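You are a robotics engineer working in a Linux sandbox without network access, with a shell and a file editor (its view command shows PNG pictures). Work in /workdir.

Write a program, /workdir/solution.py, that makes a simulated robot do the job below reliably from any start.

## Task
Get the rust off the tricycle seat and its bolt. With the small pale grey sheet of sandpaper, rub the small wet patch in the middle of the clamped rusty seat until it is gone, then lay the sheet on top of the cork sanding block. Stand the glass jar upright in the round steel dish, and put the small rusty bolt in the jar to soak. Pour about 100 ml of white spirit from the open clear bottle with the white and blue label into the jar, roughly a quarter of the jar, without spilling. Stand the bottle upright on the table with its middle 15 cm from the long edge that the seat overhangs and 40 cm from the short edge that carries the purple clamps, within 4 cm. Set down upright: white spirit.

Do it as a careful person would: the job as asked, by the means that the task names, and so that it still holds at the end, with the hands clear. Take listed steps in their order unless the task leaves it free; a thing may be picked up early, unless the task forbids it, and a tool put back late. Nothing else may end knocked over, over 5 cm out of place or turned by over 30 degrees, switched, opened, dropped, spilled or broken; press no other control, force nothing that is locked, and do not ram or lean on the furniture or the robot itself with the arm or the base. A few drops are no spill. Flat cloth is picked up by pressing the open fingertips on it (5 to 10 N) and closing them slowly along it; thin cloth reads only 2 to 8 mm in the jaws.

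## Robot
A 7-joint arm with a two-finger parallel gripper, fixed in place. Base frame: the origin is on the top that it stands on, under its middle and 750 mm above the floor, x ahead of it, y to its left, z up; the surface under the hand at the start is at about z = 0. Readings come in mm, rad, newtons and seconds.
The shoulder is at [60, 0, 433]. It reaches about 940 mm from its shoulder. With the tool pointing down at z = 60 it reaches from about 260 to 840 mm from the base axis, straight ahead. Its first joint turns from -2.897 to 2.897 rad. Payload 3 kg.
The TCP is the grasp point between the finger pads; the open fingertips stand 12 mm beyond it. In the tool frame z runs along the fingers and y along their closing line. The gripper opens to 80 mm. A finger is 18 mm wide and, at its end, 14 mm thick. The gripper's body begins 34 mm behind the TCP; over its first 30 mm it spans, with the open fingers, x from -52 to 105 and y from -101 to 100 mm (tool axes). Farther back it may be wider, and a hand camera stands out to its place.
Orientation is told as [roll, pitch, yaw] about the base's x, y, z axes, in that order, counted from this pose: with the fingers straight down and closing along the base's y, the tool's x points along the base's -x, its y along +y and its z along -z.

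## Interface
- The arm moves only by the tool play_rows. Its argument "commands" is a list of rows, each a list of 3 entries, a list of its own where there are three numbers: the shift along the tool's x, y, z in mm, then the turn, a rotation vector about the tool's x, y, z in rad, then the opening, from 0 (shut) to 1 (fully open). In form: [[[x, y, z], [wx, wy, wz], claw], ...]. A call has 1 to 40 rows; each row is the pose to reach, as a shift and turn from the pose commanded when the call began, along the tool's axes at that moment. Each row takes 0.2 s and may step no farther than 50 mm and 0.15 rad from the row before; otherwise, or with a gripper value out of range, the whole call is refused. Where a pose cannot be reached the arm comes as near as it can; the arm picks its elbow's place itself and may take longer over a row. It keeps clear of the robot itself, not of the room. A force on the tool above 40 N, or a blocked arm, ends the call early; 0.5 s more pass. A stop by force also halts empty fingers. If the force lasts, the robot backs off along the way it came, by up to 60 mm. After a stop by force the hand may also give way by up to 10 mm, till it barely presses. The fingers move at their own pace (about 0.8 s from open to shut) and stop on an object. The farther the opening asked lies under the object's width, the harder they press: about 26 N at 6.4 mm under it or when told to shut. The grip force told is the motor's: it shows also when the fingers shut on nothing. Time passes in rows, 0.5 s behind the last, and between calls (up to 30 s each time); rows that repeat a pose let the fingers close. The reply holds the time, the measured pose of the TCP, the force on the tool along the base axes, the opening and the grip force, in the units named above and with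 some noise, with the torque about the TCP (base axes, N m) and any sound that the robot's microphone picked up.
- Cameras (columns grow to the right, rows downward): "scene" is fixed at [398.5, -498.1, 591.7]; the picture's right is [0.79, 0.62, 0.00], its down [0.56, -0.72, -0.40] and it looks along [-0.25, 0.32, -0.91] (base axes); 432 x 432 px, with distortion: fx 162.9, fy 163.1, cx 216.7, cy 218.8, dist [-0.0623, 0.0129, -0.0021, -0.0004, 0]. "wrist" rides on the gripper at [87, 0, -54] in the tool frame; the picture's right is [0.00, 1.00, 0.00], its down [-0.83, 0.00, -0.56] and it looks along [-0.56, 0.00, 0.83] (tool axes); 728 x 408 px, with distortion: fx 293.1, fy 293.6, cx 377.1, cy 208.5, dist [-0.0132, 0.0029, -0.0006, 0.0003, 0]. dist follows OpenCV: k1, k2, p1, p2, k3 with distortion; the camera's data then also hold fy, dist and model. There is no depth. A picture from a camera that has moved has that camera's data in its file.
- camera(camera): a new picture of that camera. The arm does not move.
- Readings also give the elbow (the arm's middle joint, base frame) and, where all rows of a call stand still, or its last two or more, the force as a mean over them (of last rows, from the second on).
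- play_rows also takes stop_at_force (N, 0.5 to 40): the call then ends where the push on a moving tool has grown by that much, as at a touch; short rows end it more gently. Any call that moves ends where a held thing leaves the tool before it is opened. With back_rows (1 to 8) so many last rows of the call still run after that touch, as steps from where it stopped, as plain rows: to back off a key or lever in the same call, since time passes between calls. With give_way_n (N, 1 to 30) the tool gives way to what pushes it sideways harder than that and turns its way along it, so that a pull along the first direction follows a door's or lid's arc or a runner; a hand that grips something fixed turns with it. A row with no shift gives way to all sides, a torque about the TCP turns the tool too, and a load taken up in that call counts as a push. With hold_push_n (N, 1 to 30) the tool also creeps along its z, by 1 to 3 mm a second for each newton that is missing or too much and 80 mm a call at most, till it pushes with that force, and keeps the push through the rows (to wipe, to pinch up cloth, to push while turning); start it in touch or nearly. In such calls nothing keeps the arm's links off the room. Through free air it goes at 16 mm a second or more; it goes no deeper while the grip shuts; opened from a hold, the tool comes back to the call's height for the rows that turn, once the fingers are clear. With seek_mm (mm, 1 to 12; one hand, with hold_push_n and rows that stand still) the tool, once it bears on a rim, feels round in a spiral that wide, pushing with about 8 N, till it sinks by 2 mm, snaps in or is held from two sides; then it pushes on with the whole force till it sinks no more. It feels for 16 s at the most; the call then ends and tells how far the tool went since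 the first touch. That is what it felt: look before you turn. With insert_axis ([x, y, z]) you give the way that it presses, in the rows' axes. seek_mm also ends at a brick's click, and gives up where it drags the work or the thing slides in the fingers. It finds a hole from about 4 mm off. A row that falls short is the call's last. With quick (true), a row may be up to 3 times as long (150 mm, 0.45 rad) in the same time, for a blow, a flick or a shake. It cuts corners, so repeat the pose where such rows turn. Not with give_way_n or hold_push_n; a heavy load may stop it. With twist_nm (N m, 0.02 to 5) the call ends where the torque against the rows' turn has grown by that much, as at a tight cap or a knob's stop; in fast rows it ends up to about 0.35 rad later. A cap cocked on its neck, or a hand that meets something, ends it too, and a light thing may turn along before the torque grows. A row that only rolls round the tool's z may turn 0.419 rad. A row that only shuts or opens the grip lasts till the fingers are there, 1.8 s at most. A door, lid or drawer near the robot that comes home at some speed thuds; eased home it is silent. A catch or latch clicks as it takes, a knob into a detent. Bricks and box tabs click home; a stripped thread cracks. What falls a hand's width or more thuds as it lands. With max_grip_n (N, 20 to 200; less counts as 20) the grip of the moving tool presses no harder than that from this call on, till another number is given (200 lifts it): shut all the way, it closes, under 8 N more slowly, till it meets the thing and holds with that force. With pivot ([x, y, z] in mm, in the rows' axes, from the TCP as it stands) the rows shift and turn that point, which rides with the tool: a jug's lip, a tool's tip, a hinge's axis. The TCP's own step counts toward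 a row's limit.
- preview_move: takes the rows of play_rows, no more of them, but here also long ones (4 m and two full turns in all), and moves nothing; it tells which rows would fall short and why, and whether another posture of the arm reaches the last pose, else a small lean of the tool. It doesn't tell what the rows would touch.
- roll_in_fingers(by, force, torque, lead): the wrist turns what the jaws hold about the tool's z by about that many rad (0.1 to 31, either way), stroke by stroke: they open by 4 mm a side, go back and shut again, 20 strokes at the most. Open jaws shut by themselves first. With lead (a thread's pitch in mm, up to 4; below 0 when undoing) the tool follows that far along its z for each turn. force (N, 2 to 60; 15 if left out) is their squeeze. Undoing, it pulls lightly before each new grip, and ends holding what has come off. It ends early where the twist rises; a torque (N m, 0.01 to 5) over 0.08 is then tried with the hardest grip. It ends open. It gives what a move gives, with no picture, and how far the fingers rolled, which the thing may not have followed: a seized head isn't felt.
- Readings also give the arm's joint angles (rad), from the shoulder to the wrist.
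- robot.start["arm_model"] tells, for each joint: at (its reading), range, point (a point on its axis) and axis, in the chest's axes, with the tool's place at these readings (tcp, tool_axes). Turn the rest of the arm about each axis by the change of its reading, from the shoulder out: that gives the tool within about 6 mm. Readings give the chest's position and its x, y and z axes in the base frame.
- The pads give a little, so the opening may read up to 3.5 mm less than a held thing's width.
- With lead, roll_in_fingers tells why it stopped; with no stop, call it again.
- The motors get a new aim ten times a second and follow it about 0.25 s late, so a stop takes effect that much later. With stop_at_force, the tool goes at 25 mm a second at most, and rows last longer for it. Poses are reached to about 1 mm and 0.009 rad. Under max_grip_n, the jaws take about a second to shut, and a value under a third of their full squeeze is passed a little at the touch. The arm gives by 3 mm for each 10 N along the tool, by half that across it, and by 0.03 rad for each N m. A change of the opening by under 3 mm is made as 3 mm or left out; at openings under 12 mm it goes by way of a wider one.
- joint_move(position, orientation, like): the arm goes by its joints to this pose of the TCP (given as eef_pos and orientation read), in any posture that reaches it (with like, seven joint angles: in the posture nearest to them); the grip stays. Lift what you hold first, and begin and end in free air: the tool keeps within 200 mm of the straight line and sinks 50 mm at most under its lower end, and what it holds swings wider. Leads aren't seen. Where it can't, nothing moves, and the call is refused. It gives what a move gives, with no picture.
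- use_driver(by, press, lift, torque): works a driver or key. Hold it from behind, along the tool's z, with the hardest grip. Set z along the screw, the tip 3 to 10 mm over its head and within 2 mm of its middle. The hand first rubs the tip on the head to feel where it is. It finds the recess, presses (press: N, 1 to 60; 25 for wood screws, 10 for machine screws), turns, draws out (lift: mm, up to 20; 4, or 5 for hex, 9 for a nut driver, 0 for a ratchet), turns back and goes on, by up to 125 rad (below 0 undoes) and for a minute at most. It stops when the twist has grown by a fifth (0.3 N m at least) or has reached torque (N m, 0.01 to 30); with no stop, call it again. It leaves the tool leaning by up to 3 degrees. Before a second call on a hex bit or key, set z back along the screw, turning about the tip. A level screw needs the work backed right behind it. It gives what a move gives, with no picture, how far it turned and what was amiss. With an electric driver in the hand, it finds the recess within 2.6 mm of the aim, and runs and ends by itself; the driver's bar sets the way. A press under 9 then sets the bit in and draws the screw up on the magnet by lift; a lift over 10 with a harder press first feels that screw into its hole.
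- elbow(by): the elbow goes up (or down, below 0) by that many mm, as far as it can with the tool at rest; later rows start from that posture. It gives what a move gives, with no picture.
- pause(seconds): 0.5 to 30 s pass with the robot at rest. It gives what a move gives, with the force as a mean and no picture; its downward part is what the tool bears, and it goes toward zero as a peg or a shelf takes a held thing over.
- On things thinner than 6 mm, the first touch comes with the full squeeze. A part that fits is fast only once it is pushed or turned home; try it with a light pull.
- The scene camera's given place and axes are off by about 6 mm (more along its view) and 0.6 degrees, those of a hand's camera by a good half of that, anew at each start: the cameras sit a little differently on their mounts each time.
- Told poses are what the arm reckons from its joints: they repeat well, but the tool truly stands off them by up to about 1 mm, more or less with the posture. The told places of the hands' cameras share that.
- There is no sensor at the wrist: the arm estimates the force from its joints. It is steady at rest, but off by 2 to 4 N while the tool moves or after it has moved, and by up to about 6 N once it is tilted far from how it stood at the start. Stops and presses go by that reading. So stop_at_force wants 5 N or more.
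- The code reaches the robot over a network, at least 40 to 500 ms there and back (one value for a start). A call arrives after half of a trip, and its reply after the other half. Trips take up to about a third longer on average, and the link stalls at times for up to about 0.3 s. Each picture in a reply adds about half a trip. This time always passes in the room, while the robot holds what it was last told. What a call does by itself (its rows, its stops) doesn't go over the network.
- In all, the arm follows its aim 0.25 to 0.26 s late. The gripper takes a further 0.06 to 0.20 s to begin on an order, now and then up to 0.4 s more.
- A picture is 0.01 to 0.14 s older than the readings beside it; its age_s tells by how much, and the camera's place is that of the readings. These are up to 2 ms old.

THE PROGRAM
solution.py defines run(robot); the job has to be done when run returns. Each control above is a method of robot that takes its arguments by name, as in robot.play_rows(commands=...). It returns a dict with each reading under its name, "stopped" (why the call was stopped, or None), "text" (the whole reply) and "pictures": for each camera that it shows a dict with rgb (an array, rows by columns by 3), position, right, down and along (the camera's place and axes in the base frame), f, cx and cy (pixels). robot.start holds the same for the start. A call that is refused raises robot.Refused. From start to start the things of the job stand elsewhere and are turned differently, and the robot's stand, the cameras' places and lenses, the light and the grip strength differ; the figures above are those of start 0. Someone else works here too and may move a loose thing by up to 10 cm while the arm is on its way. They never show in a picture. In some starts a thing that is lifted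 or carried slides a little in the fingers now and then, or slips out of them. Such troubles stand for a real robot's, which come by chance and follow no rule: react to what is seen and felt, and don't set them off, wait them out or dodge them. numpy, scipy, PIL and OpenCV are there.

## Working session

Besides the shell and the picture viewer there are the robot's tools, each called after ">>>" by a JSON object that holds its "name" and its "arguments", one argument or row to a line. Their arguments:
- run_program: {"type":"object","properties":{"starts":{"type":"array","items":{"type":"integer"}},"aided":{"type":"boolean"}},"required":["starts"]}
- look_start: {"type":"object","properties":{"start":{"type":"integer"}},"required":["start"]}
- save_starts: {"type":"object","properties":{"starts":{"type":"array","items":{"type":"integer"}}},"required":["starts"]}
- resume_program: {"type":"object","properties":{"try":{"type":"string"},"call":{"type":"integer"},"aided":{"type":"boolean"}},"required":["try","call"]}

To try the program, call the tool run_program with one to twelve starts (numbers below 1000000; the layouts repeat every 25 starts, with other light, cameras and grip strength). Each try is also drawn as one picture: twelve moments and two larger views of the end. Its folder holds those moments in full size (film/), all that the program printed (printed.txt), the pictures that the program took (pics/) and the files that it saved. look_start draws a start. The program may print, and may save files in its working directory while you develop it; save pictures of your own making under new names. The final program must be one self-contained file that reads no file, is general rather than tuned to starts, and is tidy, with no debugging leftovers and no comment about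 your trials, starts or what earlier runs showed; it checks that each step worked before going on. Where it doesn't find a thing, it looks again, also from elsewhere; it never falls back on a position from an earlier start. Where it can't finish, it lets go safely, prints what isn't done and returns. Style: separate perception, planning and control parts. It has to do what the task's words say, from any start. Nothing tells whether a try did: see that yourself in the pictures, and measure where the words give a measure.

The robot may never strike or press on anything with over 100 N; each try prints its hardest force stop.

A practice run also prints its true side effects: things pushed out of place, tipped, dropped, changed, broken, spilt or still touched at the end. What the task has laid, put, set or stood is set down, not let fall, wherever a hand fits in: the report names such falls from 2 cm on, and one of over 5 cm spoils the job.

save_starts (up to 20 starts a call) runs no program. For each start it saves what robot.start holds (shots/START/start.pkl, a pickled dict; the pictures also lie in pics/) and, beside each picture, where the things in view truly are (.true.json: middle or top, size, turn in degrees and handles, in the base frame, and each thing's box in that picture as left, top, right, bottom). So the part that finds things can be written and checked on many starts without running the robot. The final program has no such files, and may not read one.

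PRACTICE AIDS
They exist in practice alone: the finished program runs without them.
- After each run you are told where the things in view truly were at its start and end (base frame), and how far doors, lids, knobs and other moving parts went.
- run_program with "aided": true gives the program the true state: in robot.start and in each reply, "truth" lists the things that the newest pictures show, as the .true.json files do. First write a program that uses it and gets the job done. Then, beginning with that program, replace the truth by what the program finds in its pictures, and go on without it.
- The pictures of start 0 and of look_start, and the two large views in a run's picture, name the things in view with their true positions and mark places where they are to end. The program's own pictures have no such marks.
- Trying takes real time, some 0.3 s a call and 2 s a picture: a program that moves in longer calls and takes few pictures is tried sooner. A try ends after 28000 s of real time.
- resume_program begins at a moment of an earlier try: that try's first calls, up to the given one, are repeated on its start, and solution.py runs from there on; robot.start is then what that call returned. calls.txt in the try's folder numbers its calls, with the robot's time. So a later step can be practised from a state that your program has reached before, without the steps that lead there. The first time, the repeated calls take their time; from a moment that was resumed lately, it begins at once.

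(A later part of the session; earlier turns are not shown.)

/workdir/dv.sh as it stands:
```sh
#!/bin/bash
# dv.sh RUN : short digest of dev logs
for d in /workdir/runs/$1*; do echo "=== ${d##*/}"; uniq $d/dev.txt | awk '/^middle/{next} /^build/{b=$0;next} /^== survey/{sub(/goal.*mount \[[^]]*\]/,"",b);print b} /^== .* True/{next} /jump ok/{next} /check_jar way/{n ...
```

```bash
cd /workdir && cat src/a_head.py src/b_things.py src/g_scene.py src/r_arm.py
```

```text
import copy
import itertools
import warnings
from contextlib import suppress
from dataclasses import dataclass, field, replace
from functools import cached_property, partial

import cv2
import numpy as np
from scipy import ndimage
from scipy.optimize import brentq, least_squares
from scipy.spatial.transform import Rotation

UP = np.array([0.0, 0.0, 1.0])
TOOL_DOWN = np.diag([-1.0, 1.0, -1.0])
DEG = np.pi / 180


class Trouble(Exception):
    """A step did not work."""


class NoWay(Trouble):
    """The arm cannot get there."""


class FellShort(Trouble):
    """The arm did not get where it was sent."""


class Lost(Trouble):
    """A thing is nowhere to be seen."""


def unit(v):
    v = np.asarray(v, float)
    return v / np.linalg.norm(v, axis=-1, keepdims=True)


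def rotvec(matrix):
    return Rotation.from_matrix(matrix).as_rotvec()


def heading(angle):
    return np.stack([np.cos(angle), np.sin(angle), np.zeros_like(angle)], -1)


def bearing(v):
    v = np.asarray(v, float)
    return np.arctan2(v[..., 1], v[..., 0])


def wrap(angle):
    return (angle + np.pi) % (2 * np.pi) - np.pi


def at_height(point, z):
    return np.array([point[0], point[1], z], float)


def apart(a, b):
    """Horizontal distance."""
    return float(np.hypot(a[0] - b[0], a[1] - b[1]))


def around(count):
    return np.arange(count) * 2 * np.pi / count


def cylinder(radius, heights):
    """Points round the z axis."""
    return np.vstack([heading(around(16)) * radius + UP * z for z in heights])


def pose(place, yaw, lean=0.0, roll=0.0):
    """A tool pose: the fingers lean from straight down toward yaw, and are rolled about themselves."""
    return np.array([*place, yaw, lean, roll], float)


def axes_of(poses):
    angles = np.asarray(poses, float)[..., 3:]
    flat = angles.reshape(-1, 3) * [1, -1, 1] + [0, np.pi, 0]
    return Rotation.from_euler("ZYZ", flat).as_matrix().reshape(*angles.shape, 3)


def shifted(tool_pose, shift):
    return tool_pose + np.r_[shift, 0, 0, 0]


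def raised(tool_pose, height):
    return shifted(tool_pose, UP * height)
GOAL_FROM_LONG_EDGE, GOAL_FROM_SHORT_EDGE, GOAL_TOLERANCE = 150.0, 400.0, 30.0
POUR_VOLUME = 100.0

BENCH_WIDTH = 750.0
TIP, FINGER_HALF_WIDTH, FULL_OPENING = 12.0, 9.0, 80.0
SHEET_SIZE = (85.0, 38.0)
BLOCK_SIZE = (110.0, 62.0, 30.0)
SEAT_TOP, SEAT_AREA, PATCH_RADIUS, CLAMP_TOP = 16.0, 36000.0, 18.0, 58.0
DISH_RADIUS, DISH_HEIGHT, DISH_FLOOR = 75.0, 42.0, 14.0
JAR_RADIUS, JAR_NECK, JAR_HEIGHT = 43.0, 38.5, 100.0
JAR_RIM = [(100.0, 35.5), (100.0, 38.0)]
JAR_BANDS = [(19.0, 42.5), (44.0, 42.5), (78.0, 41.5)]
BOLT_HEIGHT = 29.0
BOTTLE_FLOOR, BOTTLE_WALL = 3.0, 1.0
LABEL_TOP, LABEL_RADIUS, RING_HEIGHT, RING_RADIUS = 141.0, 37.7, 221.0, 17.5
BOTTLE_RADIUS, BOTTLE_NECK, BOTTLE_HEIGHT = 38.0, 14.0, 243.0
BOTTLE_PROFILE = np.array([(0, 34), (6, 36.8), (152, 36.8), (158, 36.5), (164, 35.6), (170, 33.3), (180, 28),
                           (200, 17.8), (210, 14.5), (243, 14)])
PLATE_CORNERS = np.array([(-195.0, -122.0, 70.0), (150.0, 216.0, 100.0)])
MOUNT_PLAY = np.array([3.0, 3.0, 3.0, 0.006, 0.006, 0.006])


def corner_distance(a, b):
    """Distance from the region where both signed distances are negative."""
    return np.hypot(np.maximum(a, 0), np.maximum(b, 0)) + np.minimum(np.maximum(a, b), 0)


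@dataclass
class Solid:
    """An upright cylinder, ring or rounded box to keep clear of."""
    place: np.ndarray
    radius: float
    top: float
    half: tuple = (0.0, 0.0)
    yaw: float = 0.0
    wall: float = np.inf

    def distance(self, points):
        x, y = points[..., 0] - self.place[0], points[..., 1] - self.place[1]
        cos, sin = np.cos(self.yaw), np.sin(self.yaw)
        side = corner_distance(np.abs(x * cos + y * sin) - self.half[0],
                               np.abs(y * cos - x * sin) - self.half[1]) - self.radius
        return corner_distance(np.maximum(side, -side - self.wall), points[..., 2] - self.top)


STAND_PLATE = Solid(np.array([-22.0, 48.0]), 0.0, 100.0, (173.0, 171.0))
STAND_MAST = Solid(np.array([-160.0, 180.0]), 35.0, 2000.0)
ARM_TRUNK = Solid(np.array([60.0, 0.0]), 85.0, 400.0)
class Scene:
    """What is known of the bench: it is built from survey views and kept up to date from near views."""

    FINDERS = {"bottle": (find_bottle, 0.42), "dish": (find_dish, 0.52), "jar": (find_jar, 0.39),
               "block": (find_block, 0.72), "sheet": (find_sheet, 0.62), "bolt": (find_bolt, 0.79)}
    FLAT = {"block", "sheet", "bolt"}
    NEAR, BERTH, LEAST_DETAIL = 170.0, 16.0, 0.5

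    def __init__(self):
        self.mount = np.zeros(6)
        self.views, self.pairs, self.reliefs = [], [], []
        self.things, self.unsure, self.vacated = {}, set(), {}
        self.middle = self.clamps = self.corner = self.seat = self.clutter = None

    def add(self, views):
        """Takes in survey views; each makes a stereo pair with the next."""
        self.views += views
        self.pairs += zip(views, views[1:])

    def sketch(self, start):
        """Sets the middle of the area that the clamps and the large things take."""
        overhead = Overhead(self.views, Grid(start, 680, 4.0))
        clamps, score = find_clamps(overhead)
        places = [clamps if score > 0.4 else start, start]
        for name in ("dish", "bottle"):
            finder, enough = self.FINDERS[name]
            thing, score = finder(overhead)
            places += [thing.place] * (score > 0.8 * enough)
        self.middle = at_height((np.min(places, 0) + np.max(places, 0)) / 2, 0)

    def build(self):
        """Makes out everything anew from all survey views; tells whether the corner and the seat are found."""
        self.mount = find_mount(self.views, Grid(self.middle, 350, 1.5))
        for view in self.views:
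            view.correct(self.mount)
        self.reliefs = [Relief(*pair) for pair in self.pairs]
        self.clamps, clamps_score = find_clamps(Overhead(self.views, Grid(self.middle, 600, 5.0)))
        overhead = Overhead(self.views, Grid(self.clamps, 520, 3.0), self.reliefs)
        self.corner, corner_score = find_corner(overhead, self.clamps)
        seat, seat_score = find_seat(overhead, self.clamps)
        self.seat = Solid(seat, 85.0, SEAT_TOP)
        self.things, self.unsure, self.clutter = {}, set(), None
        for name, (finder, enough) in self.FINDERS.items():
            if name == "sheet":
                self.clutter = Clutter(self.reliefs, self.middle, self.corner, [STAND_PLATE, *self.things.values()])
            self.things[name], score = finder(self.overhead_for(name, self.views, self.reliefs))
            if score < enough:
                self.unsure.add(name)
        return clamps_score > 0.4 and corner_score > 0.2 and 0.8 < seat_score < 1.6

    def overhead_for(self, name, views, reliefs):
        """The bench, set up to look for a thing where it has room and the views show enough."""
        if name in self.FLAT:
            views = [view.past(self.things[other] for other in {"bottle", "jar"} - self.unsure) for view in views]
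        overhead = Overhead(views, Grid(self.middle, 500, 2.5), reliefs)
        overhead.allowed = self.room_for(name, overhead.grid.at(0)) & (overhead.detail > self.LEAST_DETAIL)
        return overhead

    def obstacles(self, *but):
        solids = {"seat": self.seat, "clutter": self.clutter, **self.things}
        return [replace(solid, radius=self.BERTH) if name == "bolt" else solid
                for name, solid in solids.items() if name not in but]

    def room_for(self, name, points):
        """Where on the bench the middle of a thing can lie."""
        room = (self.corner.inside(points) > 5) & (STAND_PLATE.distance(points) > 0) & (self.seat.distance(points) > 0)
        if self.clutter is not None and name in self.FLAT:
            room &= ~self.clutter.covers(points)
        for other, thing in self.things.items():
            if other != name and other not in self.unsure and {name, other} != {"jar", "dish"}:
                room &= replace(thing, wall=np.inf).distance(points) > 0
        return room

    def supports(self, name):
        """The heights on which a thing may rest, each with what it then rests on."""
        rests = {"jar": [(DISH_FLOOR, self.things["dish"])],
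                 "sheet": [(BLOCK_SIZE[2], self.things["block"]), (SEAT_TOP, self.seat)]}
        return [(0.0, None)] + rests.get(name, [])

    def look_for(self, name, view, near, held=None):
        """Finds a thing in a near view, round a place, and keeps it; returns None if it is not there."""
        finder, enough = self.FINDERS[name]
        if "bottle" not in (name, held):
            view = view.past([self.things["bottle"]])
        overhead = Overhead([view], Grid(near, self.NEAR, 1.25))
        ground, fits, known = overhead.grid.at(0), [], self.things[name].place
        if name not in self.unsure:
            overhead.favour = 0.3 * enough * (np.linalg.norm(ground[..., :2] - known[:2], axis=2) < 30)
        for foot, support in self.supports(name):
            if support is None:
                overhead.allowed = self.room_for(name, ground)
                if name == "jar":
                    overhead.allowed &= np.linalg.norm(ground - self.things["dish"].place, axis=2) > DISH_RADIUS
                fits.append(finder(overhead))
            else:
                overhead.allowed = replace(support, wall=np.inf).distance(ground) < 0
                fits += [finder(overhead, foot)] if overhead.allowed.any() else []
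        thing, score = max(fits, key=lambda fit: fit[1])
        if score < enough:
            return None
        if self.clutter.covers(thing.place + cylinder(thing.radius, [0])).mean() > 0.5:
            self.clutter.give_up(thing)
        self.things[name] = thing
        self.unsure.discard(name)
        return thing

    def expect(self, name, foot):
        """Notes a thing as resting on a point, till it is seen."""
        thing = self.things[name]
        self.things[name] = replace(thing, place=foot, top=thing.top + foot[2] - thing.place[2])

    def lose(self, name, near):
        self.expect(name, at_height(near, 0))
        self.unsure.add(name)

    def guesses(self, name, pairs):
        """The likeliest places of a thing: on what it may rest on, and by some new stereo pairs of views."""
        yield from (support.place for _, support in self.supports(name)[1:])
        if pairs:
            overhead = self.overhead_for(name, sum(pairs, []), [Relief(*pair) for pair in pairs])
            for _ in range(5):
                place = self.FINDERS[name][0](overhead)[0].place
                overhead.allowed &= np.linalg.norm(overhead.grid.xy - place[:2], axis=2) > 80
                yield place

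    def room_at(self, spots, name):
        """How far some spots on the bench are from all things but one, and from the edges."""
        solids = [replace(thing, wall=np.inf) for other, thing in self.things.items() if other != name]
        gaps = [solid.distance(spots) for solid in solids + [self.seat, STAND_PLATE]]
        return np.min(gaps + [self.clutter.distance(spots + UP * Clutter.IGNORED), self.corner.inside(spots)], 0)

    def free_spot(self, near, name, within=18.0):
        """The spot close to a place where a thing has the most room."""
        spots = at_height(near, 0) + np.vstack([heading(around(12)) * radius for radius in np.linspace(0, within, 4)])
        room = np.minimum(self.room_at(spots, name), self.things[name].radius + 20)
        return spots[np.argmax(room - 0.1 * np.linalg.norm(spots[:, :2] - near[:2], axis=1))]

    def bare_spots(self, name):
        """Spots that are known to be bare, since things have lain there or are to; the thing's own comes last."""
        places = [self.vacated[other] for other in sorted(self.vacated, key=lambda other: other == name)]
        spots = [self.free_spot(place, name) for place in [self.bottle_goal, *places]]
        return [spot for spot in spots if self.room_at(spot, name) > self.things[name].radius] or spots[-1:]

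    @property
    def jar_in_dish(self):
        jar, dish = self.things["jar"], self.things["dish"]
        return jar.place[2] > 0 and apart(jar.place, dish.place) < DISH_RADIUS - JAR_RADIUS

    @property
    def bottle_goal(self):
        return self.corner.spot(GOAL_FROM_LONG_EDGE, GOAL_FROM_SHORT_EDGE)
class Arm:
    """Drives the robot through poses and keeps its newest readings."""

    FIRM_GRIP = 12.0

    def __init__(self, robot):
        self.robot = robot
        self.reading = robot.start
        self.angles = np.array([robot.start["orientation"][2], 0.0, 0.0])
        self.opening = FULL_OPENING

    @property
    def place(self):
        return np.array(self.reading["eef_pos"], float)

    @property
    def axes(self):
        return Rotation.from_euler("xyz", self.reading["orientation"]).as_matrix() @ TOOL_DOWN

    @property
    def pose(self):
        return np.r_[self.place, self.angles]

    @property
    def joints(self):
        return np.array(self.reading["joint angles"], float)

    @property
    def width(self):
        return self.reading["gripper_width"]

    def rows(self, poses, openings=None, **options):
        """One row for each pose. Returns why the call was stopped, or None."""
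        poses = np.atleast_2d(poses)
        openings = np.broadcast_to(self.opening if openings is None else openings, len(poses))
        place, axes = self.place, self.axes
        commands = [[(axes.T @ (row[:3] - place)).tolist(), rotvec(axes.T @ turned).tolist(),
                     float(opening / FULL_OPENING)]
                    for row, turned, opening in zip(poses, axes_of(poses), openings)]
        self.reading = self.robot.play_rows(commands=commands, **options)
        self.opening = openings[-1]
        passed = np.vstack([np.r_[place, self.angles], poses])[::-1]
        self.angles = passed[np.linalg.norm(rotvec(self.axes.T @ axes_of(passed)), axis=1).argmin(), 3:]
        return self.reading["stopped"]

    def follow(self, waypoints, step=40.0, turn=0.12, **options):
        """Goes through the waypoints by at most step mm and turn rad a row, starting and ending softly."""
        path = np.vstack([self.pose, waypoints])
        change = np.diff(path, axis=0)
        time = np.r_[0, np.cumsum(np.maximum(np.linalg.norm(change[:, :3], axis=1) / step,
                                             np.abs(change[:, 3:]).sum(1) / turn) + 1e-6)]
        count = int(np.ceil(time[-1])) + 1
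        paces = np.r_[0.5, np.ones(count - 2), 0.5]
        moments = np.cumsum(paces) / paces.sum() * time[-1]
        poses = np.array([np.interp(moments, time, column) for column in path.T]).T
        for part in np.array_split(poses, (count + 39) // 40):
            stopped = self.rows(part, **options)
            if stopped:
                return stopped
            if np.linalg.norm(self.place - part[-1, :3]) > 12 and "hold_push_n" not in options:
                raise FellShort("the arm fell short")
        return None

    def move(self, *waypoints, **pace):
        stopped = self.follow(np.vstack(waypoints), **pace)
        if stopped:
            raise Trouble(f"a move was stopped: {stopped}")

    def jump(self, tool_pose, posture):
        with warnings.catch_warnings(action="ignore"):
            orientation = Rotation.from_matrix(axes_of(tool_pose) @ TOOL_DOWN).as_euler("xyz")
        self.reading = self.robot.joint_move(position=tool_pose[:3].tolist(), orientation=orientation.tolist(),
                                             like=posture.tolist())
        self.angles = tool_pose[3:]

    def enter(self, plan, **pace):
        """Brings the tool to the first pose of the plan's route; tells whether the robot agreed to that."""
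        self.move(plan.transit, **pace)
        if plan.entry is not None:
            try:
                self.jump(plan.route[0], plan.entry)
            except self.robot.Refused:
                return False
            plan.route = plan.route[1:]
            self.move(plan.route[0], **pace)
        return True

    def feel(self, tool_pose, step=3.0, force=6.0):
        """Goes gently toward a pose; returns how far from it something was met, or None."""
        for _ in range(2):
            if not self.follow(tool_pose, step, stop_at_force=force):
                return None
            short = float(np.linalg.norm(self.place - tool_pose[:3]))
            if short < 14:
                break
        return short

    def touch(self, down, early=25.0, late=8.0):
        """Comes down till what is held, or the fingers, rest on something about at a pose."""
        short = self.feel(raised(down, -late), force=5.0)
        if short is None or short > early + late:
            raise Trouble("the hand did not come to rest where it should")

    def press(self, poses, force, openings=None):
        """Rows under a steady push straight down."""
        stopped = self.rows(poses, openings, hold_push_n=force, insert_axis=(self.axes.T @ -UP).tolist())
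        if stopped:
            raise Trouble(f"pressing was stopped: {stopped}")

    def rub(self, poses, force):
        """Follows level poses at the height where the push holds the tool."""
        for part in np.array_split(poses, (len(poses) + 39) // 40):
            self.press(raised(part, self.place[2] - part[0, 2]), force)

    def grip(self, opening):
        self.rows(self.pose, opening)

    def shut(self, squeeze):
        """Shuts the fingers in one stroke, which gives their full squeeze, up to a limit."""
        for _ in range(2):
            self.rows([self.pose] * 2, 0.0, max_grip_n=squeeze)
            if self.reading["grip_force"] > self.FIRM_GRIP:
                return
            self.grip(min(self.width + 10, FULL_OPENING))
        raise Trouble("the fingers do not squeeze")

    def raise_elbow(self):
        self.reading = self.robot.elbow(by=120.0)

    def pause(self, seconds):
        self.reading = self.robot.pause(seconds=seconds)

    def picture(self):
        return self.robot.camera(camera="wrist")["pictures"]["wrist"]
```

```bash
cd /workdir && cat src/s_scout.py src/q_routes.py
```

```text
class Scout:
    """Moves the hand's camera about till the scene is made out, and brings the hand to things."""

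    LOOKS = {"bottle": (130, 270), "dish": (20, 260), "jar": (70, 220), "block": (30, 210), "sheet": (0, 190),
             "bolt": (15, 190)}
    # From the long edge, from the short edge, and the least height to look from.
    TOUR = [(140, 370, 280), (140, 620, 400), (400, 620, 400), (470, 380, 280), (470, 130, 280)]

    def __init__(self, arm, planner, scene):
        self.arm, self.planner, self.scene = arm, planner, scene
        self.hold = None
        self.turns = itertools.cycle(np.array([0, 60, -60, 120, -120, 180]) * DEG)

    @property
    def load(self):
        return finger_spheres(self.arm.width) if self.hold is None else self.hold.spheres

    def obstacles(self, *but):
        return self.scene.obstacles(*but, self.hold and self.hold.NAME)

    def view(self):
        view = View(self.arm.picture(), self.arm.place, self.arm.axes, self.arm.width)
        view.correct(self.scene.mount)
        return view

    def view_past_load(self):
        view = self.view()
        if self.hold:
            view.hide(view.at_hand(self.hold.bulk))
        return view

    def go(self, ways):
        """Brings the hand to the beginning of the best route; returns the way's index and that route."""
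        for _ in range(4):
            way, plan = self.planner.choose(self.arm.pose, self.arm.joints, ways)
            if self.arm.enter(plan, **(self.hold.PACE if self.hold else {})):
                return way, plan.route
            self.planner.refused.append(plan.entry)
        raise NoWay("the robot refuses the postures that lead there")

    def can_go(self, ways):
        try:
            return bool(self.planner.choose(self.arm.pose, self.arm.joints, ways))
        except NoWay:
            return False

    def views_along(self, ways):
        """A view from each pose of a route, if the arm can get there."""
        try:
            _, route = self.go(ways)
        except NoWay:
            return []
        views = [self.view_past_load()]
        for tool_pose in route[1:]:
            self.arm.move(tool_pose)
            views.append(self.view_past_load())
        return views

    def tour(self):
        """Stereo pairs of views of the seat and all over the bench next to it, from other sides each time."""
        scene, turn, pairs = self.scene, next(self.turns), []
        for target, lowest in [(scene.seat.place, 280), *((scene.corner.spot(*spot), z) for *spot, z in self.TOUR)]:
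            yaw, heights = bearing(target - scene.middle) + turn, np.arange(lowest, 401, 60)
            pairs.append(self.views_along(stereo_look(target, yaw, heights, self.obstacles())))
        return [pair for pair in pairs if pair]

    def survey(self):
        scene = self.scene
        scene.add(self.views_along(panorama(self.arm.place)))
        scene.sketch(self.arm.place)
        for turn in np.array([-60, 60, 180]) * DEG:
            scene.add(self.views_along(stereo_look(scene.middle, outward(scene.middle) + turn, [400], [])))
        scene.build()
        for _ in range(3):
            for pair in self.tour():
                scene.add(pair)
            if scene.build():
                return
        raise Trouble("the seat and the bench's edges are not to be made out")

    def look_from(self, target, distance, elevations=(56, 42, 28), used=()):
        self.go(near_look(target, distance, elevations, self.obstacles(), self.load, used, 14 * DEG * bool(self.hold)))

    def find(self, name, near):
        """Looks for a thing round a place, from where the hand is and past what it holds."""
        return self.scene.look_for(name, self.view_past_load(), near)

    def places_to_search(self, name):
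        """Where a thing was last seen, to be looked at from two sides, and then what a new tour suggests."""
        yield from [self.scene.things[name].place] * 2
        yield from self.scene.guesses(name, self.tour())

    def locate(self, name):
        """Looks for a thing from near by till it is found."""
        self.scene.unsure.add(name)
        if self.hold and self.hold.UPRIGHT:
            raise Trouble(f"the {name} is not to be seen past the {self.hold.NAME}")
        height, distance = self.LOOKS[name]
        for place in self.places_to_search(name):
            try:
                self.look_from(place + UP * height, distance, used=[self.arm.angles[0]])
            except NoWay:
                continue
            if self.find(name, place):
                return self.scene.things[name]
        raise Lost(f"the {name} is not to be seen")

    def see(self, name):
        """Finds a thing again: from where the hand is, or else from elsewhere."""
        return self.find(name, self.scene.things[name].place) or self.locate(name)

    def approach(self, name, ways_to):
        """Goes to where a route to a thing begins, and fits the route to what is seen from there."""
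        for _ in range(5):
            planned = self.scene.things[name]
            try:
                way, route = self.go(ways_to(planned))
            except NoWay:
                self.scene.unsure.add(name)
                raise
            seen = self.find(name, planned.place)
            if seen is None:
                self.locate(name)
            elif (np.linalg.norm(seen.place - planned.place) < 10 and abs(seen.top - planned.top) < 1
                  and abs(np.sin(seen.yaw - planned.yaw)) < 0.12):
                return way, shifted(route, seen.place - planned.place)
        raise Trouble(f"the {name} is not where it is looked for")
CAMERA_PLACE, CAMERA_PITCH = np.array([87.0, 0.0, -54.0]), 34.2 * DEG


def outward(place):
    return float(bearing(place[:2] - ARM_TRUNK.place))


def within_reach(place, nearest=350.0, farthest=680.0):
    radius = np.clip(apart(place, ARM_TRUNK.place), nearest, farthest)
    return at_height(ARM_TRUNK.place, place[2]) + heading(outward(place)) * radius


def aimed(tool_pose, target, up, aside):
    """The pose, shifted level till the target shows by these angles off the middle of the picture."""
    axes = axes_of(tool_pose)
    eye = tool_pose[:3] + axes @ CAMERA_PLACE
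    ray = axes @ [np.sin(up - CAMERA_PITCH), np.tan(aside), np.cos(up - CAMERA_PITCH)]
    return shifted(tool_pose, target - eye - ray * (target[2] - eye[2]) / ray[2])


def panorama(place):
    """Ways to turn the upright hand about itself, high over a place."""
    place = within_reach(at_height(place, 420))
    arcs = [np.array([pose(place, outward(place) + turn * DEG) for turn in range(first, last + 1, 40)])
            for first, last in ((-100, 180), (-80, 160), (-40, 120))]
    return [[Stage(np.array([arc, arc[::-1]]), [], np.full(2, 0.5 * k), heights=(0,))] for k, arc in enumerate(arcs)]


def stereo_look(target, yaw, heights, solids):
    """Ways to two poses side by side that look at a target from above, about along a yaw."""
    routes, costs = [], []
    for (rank, height), turn in itertools.product(enumerate(heights), np.array([0, -30, 30]) * DEG):
        place = within_reach(at_height(target - heading(yaw + turn) * height / 2, height))
        middle = pose(place, bearing(target - place))
        step = axes_of(middle)[:, 1] * height * 0.075
        routes.append([shifted(middle, -step), shifted(middle, step)])
        costs.append(0.3 * rank + abs(turn))
    return [[Stage(np.array(routes), solids, np.array(costs), heights=(0, 400))]]


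def near_look(target, distance, elevations, solids, load, used=(), up=0.0):
    """Ways to see a target an angle up from the picture's middle, best from a new side with nothing in between."""
    ways = []
    for rank, elevation in enumerate(np.array(elevations) * DEG):
        routes, costs = [], []
        for yaw in around(12):
            sight = distance * (UP * np.sin(elevation) - heading(yaw) * np.cos(elevation))
            angles = pose(np.zeros(3), yaw, np.pi / 2 - elevation - CAMERA_PITCH + up)
            routes.append([shifted(angles, target + sight - axes_of(angles) @ CAMERA_PLACE)])
            line = target + np.linspace(0.15, 1, 12)[:, None] * sight
            gap = min(solid.distance(line).min() for solid in [*solids, STAND_PLATE] if solid.distance(target) > 1)
            costs.append(0.3 * rank + np.clip(1 - gap / 35, 0, 1.5) + sum(abs(wrap(yaw - old)) < 1 for old in used))
        ways.append([Stage(np.array(routes), solids, np.array(costs), load)])
    return ways


class Hold:
    """A way to hold a thing. Its routes go by a pose with a good view and a near one to that of the grasp."""

    NAME, OPENING, RELEASE_OPENING, WIDTHS = None, FULL_OPENING, FULL_OPENING, (0.0, 0.0)
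    RISE, LIFT, LOWERING, SLACK = 25.0, 50.0, 30.0, 8.0
    CARRY = dict(margin=15)
    PACE = {}
    UPRIGHT, SQUEEZE = False, 200.0

    def __init__(self, lean=0.0):
        self.lean = lean

    @property
    def cost(self):
        return abs(self.lean)

    @property
    def spheres(self):
        return finger_spheres(self.WIDTHS[1])

    @property
    def bulk(self):
        """Points round what is held, in tool axes."""
        directions = np.vstack([np.eye(3), -np.eye(3)])
        return (self.spheres[:, None, :3] + (self.spheres[:, None, 3:] + 5) * directions).reshape(-1, 3)

    def at(self, foot, yaw):
        """The tool's pose while the thing rests on the point foot."""
        raise NotImplementedError

    def with_point_on(self, point, spot, yaw):
        angles = pose(np.zeros(3), yaw, self.lean)
        return shifted(angles, spot - axes_of(angles) @ point)

    def grasps(self, thing):
        return [self.at(thing.place, yaw) for yaw in around(24)]

    def way_in(self, grasp):
        near = raised(grasp, self.RISE)
        return [shifted(near, -75 * axes_of(grasp)[:, 2]), near]

    def way_down(self, down):
        return self.way_in(raised(down, self.LOWERING - self.RISE))

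    def take(self, thing, solids):
        routes = [[*self.way_in(grasp), grasp, raised(grasp, self.LIFT)] for grasp in self.grasps(thing)]
        return Stage(np.array(routes), solids, self.cost, finger_spheres(self.OPENING), margin=15, touched=[thing])

    def put(self, foot, solids, yaws=around(24), costs=0.0, touched=()):
        downs = [self.at(foot, yaw) for yaw in yaws]
        routes = [[*self.way_down(down), down, *self.way_in(down)[::-1]] for down in downs]
        return Stage(np.array(routes), solids, costs, self.spheres, touched=list(touched), release=2,
                     load_after=finger_spheres(self.RELEASE_OPENING), **self.CARRY)


class SheetHold(Hold):
    """The sheet pinched into a fold; the fingers lean about their closing line, askew to the sheet's length."""

    NAME, WIDTHS = "sheet", (1.0, 9.0)
    LIFT, LOWERING, CIRCLE, STROKE = 60.0, 35.0, 10.0, 54.0

    def __init__(self, lean=0.0, skew=0.0):
        super().__init__(lean)
        self.skew = skew
        self.OPENING = 50.0 if abs(skew) < 20 * DEG else 36.0
        self.RELEASE_OPENING = self.OPENING + 6

    @classmethod
    def all(cls):
        holds = [cls(lean * DEG, skew * DEG) for lean in (0, 20, -20, -35, -50) for skew in (0, -25, 25, -45, 45)]
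        return sorted(holds, key=lambda hold: hold.cost)

    @property
    def cost(self):
        return abs(self.lean) + 1.5 * abs(self.skew)

    def at(self, foot, yaw):
        return self.with_point_on(np.array([FINGER_HALF_WIDTH * np.sign(self.lean), 0, TIP]), foot, yaw)

    def yaws(self, thing):
        return thing.yaw + self.skew + np.array([-1, 1]) * np.pi / 2

    def grasps(self, thing):
        return [self.at(thing.place, yaw) for yaw in self.yaws(thing)]

    @property
    def bulk(self):
        return np.array(list(itertools.product((-25, 25), (-30, 30), (0, 42))), float)

    def wipe(self, spot, solids):
        """Down on a spot, round it, and off it along the fold; at the end of the reach, a little short of it."""
        away, routes, costs = outward(spot), [], []
        for yaw, short, side in itertools.product(away + around(12), (0, 10, 20), (1, -1)):
            if side * np.cos(yaw - away) < 0.3:
                touch = self.at(spot - heading(away) * short, yaw)
                end = shifted(touch, heading(yaw) * side * self.STROKE)
                routes.append([raised(touch, 60), touch, shifted(touch, heading(away) * self.CIRCLE), end, raised(end, 60)])
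                costs.append(short / 12)
        return Stage(np.array(routes), solids, np.array(costs), self.spheres, margin=10)

    def circles(self, touch):
        """Twice round a pose, from it and back to it."""
        angles = np.linspace(0, 4 * np.pi, 60)
        radii = self.CIRCLE * np.minimum(np.minimum(angles, angles[::-1]) / 2, 1)
        return np.array([shifted(touch, offset) for offset in heading(angles) * radii[:, None]])

    def lay(self, block, solids):
        turns = np.array([0, -20, 20, -40, 40]) * DEG
        return self.put(at_height(block.place, block.top), solids, (self.yaws(block) + turns[:, None]).ravel(),
                        2 * np.repeat(np.abs(turns), 2), [block])


class JarHold(Hold):
    """The jar held by the wall of its neck, to one side of the fingers."""

    NAME, OPENING, RELEASE_OPENING, WIDTHS = "jar", 36.0, 30.0, (2.0, 12.0)
    RISE, LIFT, LOWERING = 30.0, 25.0, DISH_HEIGHT + 8
    CARRY = dict(heights=(0, 220, 360), margin=8, may_jump=False)
    PACE = dict(step=25, turn=0.1)
    UPRIGHT = True
    GRIP_RADIUS, GRIP_HEIGHT = 36.5, 96.0

    def __init__(self, lean, side):
        super().__init__(lean)
        self.side = side

    @classmethod
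    def all(cls):
        return [cls(lean * DEG, side) for lean in (0, -25, 25, -40) for side in (1, -1)]

    @property
    def spheres(self):
        tool = self.at(np.zeros(3), 0.0)
        ring = cylinder(JAR_RADIUS, (0, 35, 70, JAR_HEIGHT))
        return np.c_[(ring - tool[:3]) @ axes_of(tool), np.zeros(len(ring))]

    def at(self, foot, yaw):
        wall = foot + heading(yaw + self.side * np.pi / 2) * self.GRIP_RADIUS
        return pose(wall + UP * self.GRIP_HEIGHT, yaw, self.lean)

    def way_down(self, down):
        rim = down[:3] - self.at(UP * (DISH_FLOOR - DISH_HEIGHT), down[3])[:3]
        return [aimed(raised(down, self.LOWERING), rim, 12 * DEG, self.side * 20 * DEG), raised(down, self.LOWERING)]

    @staticmethod
    def spot(dish, bolt):
        """In the dish, off its middle only to leave the hand room by the robot's own stand and by the bolt."""
        def merit(spot):
            return (min(STAND_PLATE.distance(spot), JAR_RADIUS + 20) + 0.3 * min(apart(spot, ARM_TRUNK.place), 260)
                    + 0.4 * min(apart(spot, bolt.place) if bolt else 0, 150) - 0.2 * apart(spot, dish.place))
        spots = [dish.place + heading(angle) * radius for radius in (0, 6, 12, 16) for angle in around(12)]
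        return at_height(max(spots, key=merit), DISH_FLOOR)


class BoltHold(Hold):
    """The bolt held by the top of its shank, or across its middle if it lies."""

    NAME, OPENING, RELEASE_OPENING, WIDTHS = "bolt", 30.0, 18.0, (2.0, 13.0)
    DROP_OPENING, SLACK = 13.0, BOLT_HEIGHT

    @classmethod
    def all(cls):
        return [cls(lean * DEG) for lean in (0, -15, 15, -28, 28, -35, 35, -45, -55)]

    def at(self, foot, yaw):
        return self.with_point_on(np.array([4.0 * np.sign(self.lean), 0, TIP - 9]), foot + UP * BOLT_HEIGHT, yaw)

    def grasps(self, thing):
        if thing.top == BOLT_HEIGHT:
            return super().grasps(thing)
        edge = np.array([FINGER_HALF_WIDTH * np.sign(self.lean), 0, TIP])
        return [self.with_point_on(edge, thing.place + UP, thing.yaw + turn + skew * DEG)
                for turn in around(2) for skew in (0, -25, 25)]

    def drop(self, jar, solids):
        """As deep into the jar as the gripper's body allows."""
        palm = 34 * np.cos(self.lean) - 24 * np.sin(abs(self.lean))
        foot = at_height(jar.place, jar.top - min(palm - 4, 22) - self.at(np.zeros(3), 0.0)[2])
        routes = [[*self.way_in(raised(down, 45)), down, raised(down, 45), raised(down, 120)]
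                  for down in (self.at(foot, yaw) for yaw in around(12))]
        return Stage(np.array(routes), solids, 2 * self.cost, self.spheres, margin=15, touched=[jar])


class BottleHold(Hold):
    """The bottle in a level grip round its body, with the camera on top."""

    NAME, WIDTHS = "bottle", (55.0, 78.0)
    LIFT, LOWERING = 15.0, 30.0
    CARRY = dict(heights=(135, 230, 360), margin=15, may_jump=False)
    PACE = dict(step=20, turn=0.06)
    UPRIGHT, SQUEEZE = True, 24.0
    APPROACH, OVER_MOUTH = 70.0, BOTTLE_HEIGHT + 42
    SLANTS = np.array([90, 60, 35]) * DEG

    def __init__(self, height=100.0, slant=SLANTS[0]):
        super().__init__()
        self.height, self.slant = height, slant
        self.bottle = BottlePose(np.array([LABEL_TOP - height, 0, 5.0]), np.array([1.0, 0, 0]))

    @classmethod
    def all(cls):
        return sorted((cls(height, slant) for height in (100.0, 120.0) for slant in cls.SLANTS), key=lambda hold: hold.cost)

    @property
    def cost(self):
        return (self.height - 100) / 40 + (self.SLANTS[0] - self.slant)

    @property
    def spheres(self):
        heights = np.arange(30.0, BOTTLE_HEIGHT, 20.0)
        body = np.c_[self.bottle.at(heights[:, None]), bottle_radius(heights)]
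        foot = self.bottle.wall(np.zeros(12), np.full(12, BOTTLE_RADIUS), around(12), UP)
        return np.vstack([body, np.c_[foot, np.zeros(12)], super().spheres])

    def at(self, foot, yaw):
        angles = pose(np.zeros(3), yaw, np.pi / 2 + np.arcsin(self.bottle.axis[2]), np.pi)
        return shifted(angles, foot - axes_of(angles) @ self.bottle.at(0))

    def way_in(self, grasp):
        near = shifted(grasp, -heading(grasp[3]) * self.APPROACH)
        return [raised(near, self.OVER_MOUTH - near[2]), near]

    def way_down(self, down):
        return [raised(down, self.LOWERING + 5), raised(down, self.LOWERING)]

    def glance(self, here, jar, solids):
        """Out to a pose with the bottle tipped part way, where the jar shows next to it, and back."""
        routes, costs = [], []
        for turn, side, lean, height in itertools.product((0, -0.5, 0.5), (1, -1), (65, 80), (140, 190)):
            aside = pose(UP * (jar.top + height), here[3] + turn, lean * DEG, np.pi + side * 45 * DEG)
            routes.append([here, aimed(aside, at_height(jar.place, jar.top), 16 * DEG, side * 38 * DEG), here])
            costs.append(abs(turn) / 2 + lean / 50 + height / 300)
        return Stage(np.array(routes), solids, np.array(costs), self.spheres, (0,), 10, False)

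    def pour(self, jar, solids, slant):
        paths = [PourPath(self, jar, yaw, side * slant, solids) for yaw in around(36) for side in (1, -1)]
        tipping = np.array([path.at(PourPath.TILTS[::3]) for path in paths])
        costs = [(path.heights[-3] - jar.top - 20) / 50 + self.SLANTS[0] - slant for path in paths]
        routes = np.concatenate([tipping, tipping[:, -2::-1]], 1)
        return Stage(routes, solids + [jar], costs, self.spheres, (0, 230, 360), 10, False)


class PourPath:
    """Poses that tip the bottle with its lip over the jar, as low as there is room for.

    The bottle tips toward a side that lies by the slant to the right of where the level fingers point."""

    TILTS = np.arange(0, 106, 5) * DEG
    LIP_SHORT_OF_MIDDLE = 7.0
    GAP = 13.0

    def __init__(self, hold, jar, yaw, slant, solids):
        self.yaw, self.slant = yaw, slant
        self.lip = hold.bottle.at(BOTTLE_HEIGHT) + np.array([0, np.sin(slant), np.cos(slant)]) * BOTTLE_NECK
        self.aim = at_height(jar.place, 0) - heading(yaw - slant) * self.LIP_SHORT_OF_MIDDLE
        spheres = np.vstack([Planner.HAND, hold.spheres])
        radii = spheres[:, 3]
        self.heights = np.zeros(len(self.TILTS))
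        poses = self.at(self.TILTS)
        centres = poses[:, None, :3] + spheres[:, :3] @ axes_of(poses).transpose(0, 2, 1)
        needed = radii - centres[..., 2]
        for solid in [solid for solid in solids if solid.top <= jar.top] + [jar, STAND_PLATE]:
            beside = np.maximum(solid.distance(centres * [1, 1, 0]) - self.GAP, 0)
            over = solid.top + np.sqrt(np.maximum(radii ** 2 - beside ** 2, 0)) - centres[..., 2]
            needed = np.where(beside <= radii, np.maximum(needed, over), needed)
        lowest = np.maximum.accumulate(needed.max(1)[::-1])[::-1] + self.GAP
        self.heights = np.maximum(lowest, np.interp(self.TILTS, [10 * DEG, 40 * DEG], [lowest[0], 0]))

    def at(self, tilts):
        tilts = np.atleast_1d(tilts)
        sin, cos = np.sin(self.slant), np.cos(self.slant)
        poses = np.c_[self.aim + UP * np.interp(tilts, self.TILTS, self.heights)[:, None],
                      self.yaw - self.slant + np.arctan2(sin, cos * np.cos(tilts)), np.arccos(cos * np.sin(tilts)),
                      np.pi + np.arctan2(sin * np.sin(tilts), np.cos(tilts))]
        poses[:, :3] -= axes_of(poses) @ self.lip
        return poses

    def between(self, first, last):
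        return self.at(np.linspace(first, last, int(abs(last - first) / (5 * DEG)) + 2))
```

```bash
cd /workdir && cat devrun.py && ./dv.sh 046_start162 170 | grep -v gauge | head -70 && cat runs/046_start162/printed.txt | head -30
```

```text
"""Development wrapper: runs lib.Job with logging."""
import sys,os,time,pickle,traceback;sys.path.insert(0,'/workdir')
import lib
from lib import *
from dev2 import world,kin_of,say
np.set_printoptions(precision=1,suppress=True,linewidth=200)
S=int(os.getcwd().split('start')[-1]) if 'start' in os.getcwd() else 0
OUT=None
def note(*a):
    global OUT
    OUT=OUT or open('dev.txt','w');print(*a,file=OUT,flush=True)
def caller():
    return '/'.join(f.name for f in traceback.extract_stack()[:-2] if f.filename.endswith('lib.py') and f.name not in('run','attempt','view','<lambda>'))
def instrument(job):
    W,yaw,th,fx=world(S);B=Rotation.from_rotvec(UP*yaw).as_matrix();b=lambda p:((np.asarray(p)[:3]-W(0,0,0))@B)
    arm=job.arm;count=[0];state={};os.makedirs('log',exist_ok=True)
    NAMES=dict(jar='glass jar',dish='steel parts dish',bottle='white spirit bottle',block='sanding block',sheet='sandpaper',bolt='rusty bolt')
    def picture():
        r=arm.robot.camera(camera='wrist');c=dict(r['pictures']['wrist']);c.update(tag=caller(),tcp=arm.place,axes=arm.axes,truth=r.get('truth'),width=arm.width,mount=job.scene.mount)
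        state['truth']={t['name']:t for t in c['truth'] or []};pickle.dump(c,open(f'log/{count[0]:03d}.pkl','wb'));count[0]+=1
        state['all']={**state.get('all',{}),**state['truth']};return c
    arm.picture=picture
    def err(name,thing,src='truth'):
        t=state.get(src,{}).get(NAMES[name]);return f"err {apart(t['centre'],thing.place):.1f}" if t and thing else ''
    def wrap_(obj,name,after):
        f=getattr(obj,name)
        def g(*a,**k):
            t=time.process_time()
            try: r=f(*a,**k)
            except Exception as e:
                if name=='choose' and not os.path.exists('noway.pkl'): pickle.dump((Planner(obj.kin),*a),open('noway.pkl','wb'))
                note(f"  {name} raised {e!r} in {caller()}");raise
            after(r,a,time.process_time()-t);return r
        setattr(obj,name,g)
    sc=job.scene;scores=[]
    for n,(f,e) in list(Scene.FINDERS.items()):
        def g(*a,f=f,n=n):
            r=f(*a);scores.append(round(r[1],2));return r
        Scene.FINDERS[n]=(g,e)
    def took(): r=list(scores);scores.clear();return r
    wrap_(sc,'sketch',lambda r,a,t:note('middle',b(sc.middle),took()))
    wrap_(sc,'build',lambda r,a,t:note(f'build {r} {t:.0f}s goal',b(sc.bottle_goal)[:2],'seat',b(sc.seat.place)[:2],'mount',sc.mount*[1,1,1,57,57,57],took(),[err(n,v,'all')[4:] for n,v in sc.things.items()],sc.unsure or ''))
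    wrap_(sc,'look_for',lambda r,a,t:note(f'#{count[0]-1} look {a[0]}',r and b(r.place),took(),err(a[0],r)))
    wrap_(job.scout.planner,'choose',lambda r,a,t:note(f"  plan {caller().split('/')[-2:][0]} way{r[0]} {'J' if r[1].entry is not None else ''} mark {r[1].mark:.2f} lean {r[1].route[-1][4]/DEG:.0f} {t:.0f}s") if t>8 or r[1].mark<0.3 or r[0]>0 else None)
    wrap_(job,'pick',lambda r,a,t:note(f"held {r.NAME} w {arm.width} grip {arm.reading['grip_force']} t {arm.reading['clock']}"))
    wrap_(arm,'touch',lambda r,a,t:note(f"  touch {arm.place[2]-a[0][2]:.1f} w {arm.width}"))
    wrap_(job,'find_patch',lambda r,a,t:note(f"#{count[0]-1} patch",b(r.place)[:2],np.sum(r.cells),np.round(r.contrast,2)))
    def rest(self,v,f=Patch.rest): r=f(self,v);note(f"#{count[0]-1} rest {r[0]:.2f}",b(r[1])[:2]);return r
    Patch.rest=rest
    def true_bottle():
        t=state['truth'].get(NAMES['bottle']);return t and ((np.array(t['centre'])-arm.place)@arm.axes,t['tilt'])
    wrap_(job.pouring,'gauge',lambda r,a,t:note(f"#{count[0]-1} gauge",np.round(r,2).tolist(),job.scout.hold.bottle.at(121.5),job.scout.hold.bottle.axis[1:]/DEG,f"w {arm.width} tilt {job.pouring.tilt/DEG:.1f} true",true_bottle()))
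    wrap_(job.pouring,'pour_once',lambda r,a,t:note(f"  left {job.pouring.left} head {job.pouring.head}"))
    rows=arm.rows
    def rows_(*a,**k):
        q0=arm.joints;p0=arm.pose;r=rows(*a,**k);last=np.atleast_2d(a[0])[-1]
        gap=np.linalg.norm(arm.place-last[:3]);turn=np.linalg.norm(rotvec(arm.axes.T@axes_of(last)))
        if not r and 'hold_push_n' not in k and (gap>6 or turn>0.05):
            q=q0[None]
            for p in np.atleast_2d(a[0]): q,m=job.scout.planner.kin.solve(q,p[:3],axes_of(p),5)
            note(f'  SHORT {gap:.0f} {turn:.2f}',caller(),len(np.atleast_2d(a[0])),[l[:260] for l in arm.reading['text'].split('\n') if 'row' in l],*[np.round(v,2).tolist() for v in (q0,arm.joints,q[0])])
            pickle.dump((q0,p0,a[0],arm.reading),open(f"short{arm.reading['clock']:.0f}.pkl",'wb'))
        if r and 'stop_at_force' not in k: note('  STOP',r[:120],caller(),b(arm.place))
        return r
    arm.rows=rows_
    jump=arm.jump
    def jump_(p,q):
        q0=arm.joints;kin=job.scout.planner.kin;P=kin.forward(q0+np.linspace(0,1,41)[:,None]*(q-q0))[0];d=P[-1]-P[0]
        t=((P-P[0])@d/(d@d+1e-9)).clip(0,1);info=f"off {np.linalg.norm(P-P[0]-t[:,None]*d,axis=1).max():.0f} sink {min(P[0,2],P[-1,2])-P[:,2].min():.0f} len {np.linalg.norm(d):.0f}"
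        try: jump(p,q);note('  jump ok',info,f"dq {np.abs(arm.joints-q).max():.2f}")
        except Exception: note('  jump REFUSED',info,np.round(q0,2).tolist(),np.round(q,2).tolist());raise
    arm.jump=jump_
    att=job.attempt
    def attempt(*steps):
        step=steps[-1];snap(job,step.__name__);r=att(*steps);note(f"== {step.__name__} {r} t {arm.reading['clock']}");return r
    job.attempt=attempt
def snap(job,name):
    sc=job.scene
    st=dict(scene={k:getattr(sc,k) for k in vars(sc) if k not in('views','pairs','reliefs') and not callable(getattr(sc,k))},hold=job.scout.hold,angles=job.arm.angles,opening=job.arm.opening,patch=job.patch,joints=job.arm.joints,pose=job.arm.pose,clock=job.arm.reading['clock'])
    if st['scene']['clutter'] is not None: st['scene']['clutter'].room=st['scene']['clutter'].room.astype(np.float32)
    pickle.dump(st,open(f'before_{name}.pkl','wb'))
def restore(job,folder,name):
    st=pickle.load(open(f'/workdir/runs/{folder}/before_{name}.pkl','rb'))
    vars(job.scene).update(st['scene']);job.scout.hold=st['hold'];job.arm.angles=st['angles'];job.arm.opening=st['opening'];job.patch=st['patch'];return st
def make(robot):
    if 'arm_model' not in robot.start: robot.start.update({k:v for k,v in pickle.load(open(f'/workdir/shots/{S%25}/start.pkl','rb')).items() if k=='arm_model'})
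    job=Job(robot);instrument(job);return job
def epilogue(job):
    if EPILOGUE and job.pouring.full and job.scout.hold is None:
        for el in (36,):
            try: job.scout.look_from(job.scene.things['jar'].place+UP*40,190,[el,28,45]);job.scout.view()
            except Trouble: pass
EPILOGUE=True
def run(robot):
    try: job=make(robot);job.run();epilogue(job);import resource;note('MB',resource.getrusage(0).ru_maxrss//1024,'cpu',int(time.process_time()))
    except Exception: note(traceback.format_exc());raise
def resume(robot,folder,name):
    job=make(robot);restore(job,folder,name);steps=[s for _,s in job.steps]
    try:
        for step in steps[[s.__name__ for s in steps].index(name):]:
            if not job.attempt(job.clear_doubts,step): job.attempt(job.let_go);break
    except Exception: note(traceback.format_exc());raise
=== 046_start162
build True 67s [0.54, 0.82, 0.45, 1.17, 0.77, 0.94] ['2.1', '2.1', '3.5', '0.5', '1.1', '1.2'] 
#26 patch [-620.5 241. ] 1154 0.58
 STOP stopped in row 4: the force on the tool passed its limit at 40 N (the readings are from after the stop); the commanded p rub_patch/take_sheet/pick/press [-439.2 -3.
 pick raised Trouble('pressing was stopped: stopped in row 4: the force on the tool passed its limit at 40 N (the readings are from after the stop); the commanded pose is
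#28 look sheet [-467.2 12. 0. ] [0.63, 0.4, 0.0] err 18.9
#29 look sheet None [0.62, 0.44, 0.01] 
#30 look sheet None [0.49, 0.4, 0.0] 
#31 look sheet [-442.2 98.3 30. ] [0.57, 0.73, 0.01] err 104.6
 choose raised NoWay('there is no clear way for the arm') in rub_patch/take_sheet/pick/approach/go
 pick raised NoWay('there is no clear way for the arm') in rub_patch/take_sheet
#32 look sheet [-579.8 49.5 0. ] [0.65, 0.38, 0.43] err 132.5
#33 look sheet None [0.59, 0.09, 0.26] 
#34 look sheet None [0.58, 0.38, 0.39] 
#35 look sheet [-713.5 104.5 0. ] [0.78, 0.31, 0.38] err 277.1
 choose raised NoWay('there is no clear way for the arm') in rub_patch/take_sheet/pick/approach/go
 pick raised NoWay('there is no clear way for the arm') in rub_patch/take_sheet
#36 look sheet [-697.2 120.8 0. ] [0.84, 0.61] err 269.4
 plan approach way9 mark -0.61 lean -20 9s
#37 look sheet [-671. 108.3 0. ] [0.68, 0.6] err 240.4
 choose raised NoWay('there is no clear way for the arm') in rub_patch/take_sheet/pick/approach/go
 pick raised NoWay('there is no clear way for the arm') in rub_patch/take_sheet
#38 look sheet [-718.5 267. 16. ] [0.66, 0.69] err 375.9
 choose raised NoWay('there is no clear way for the arm') in rub_patch/take_sheet/pick/approach/go
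 pick raised NoWay('there is no clear way for the arm') in rub_patch/take_sheet
== rub_patch False t 440.3
Trouble: pressing was stopped: stopped in row 4: the force on the tool passed its limit at 40 N (the readings are from after the stop); the commanded pose is now the measured one
Trouble: there is no clear way for the arm
Trouble: there is no clear way for the arm
Trouble: there is no clear way for the arm
Trouble: there is no clear way for the arm
Not done: rubbing the wet patch off the seat; laying the sheet on the block; standing the jar in the dish; putting the bolt in the jar; pouring the white spirit into the jar; standing the bottle at its place
```

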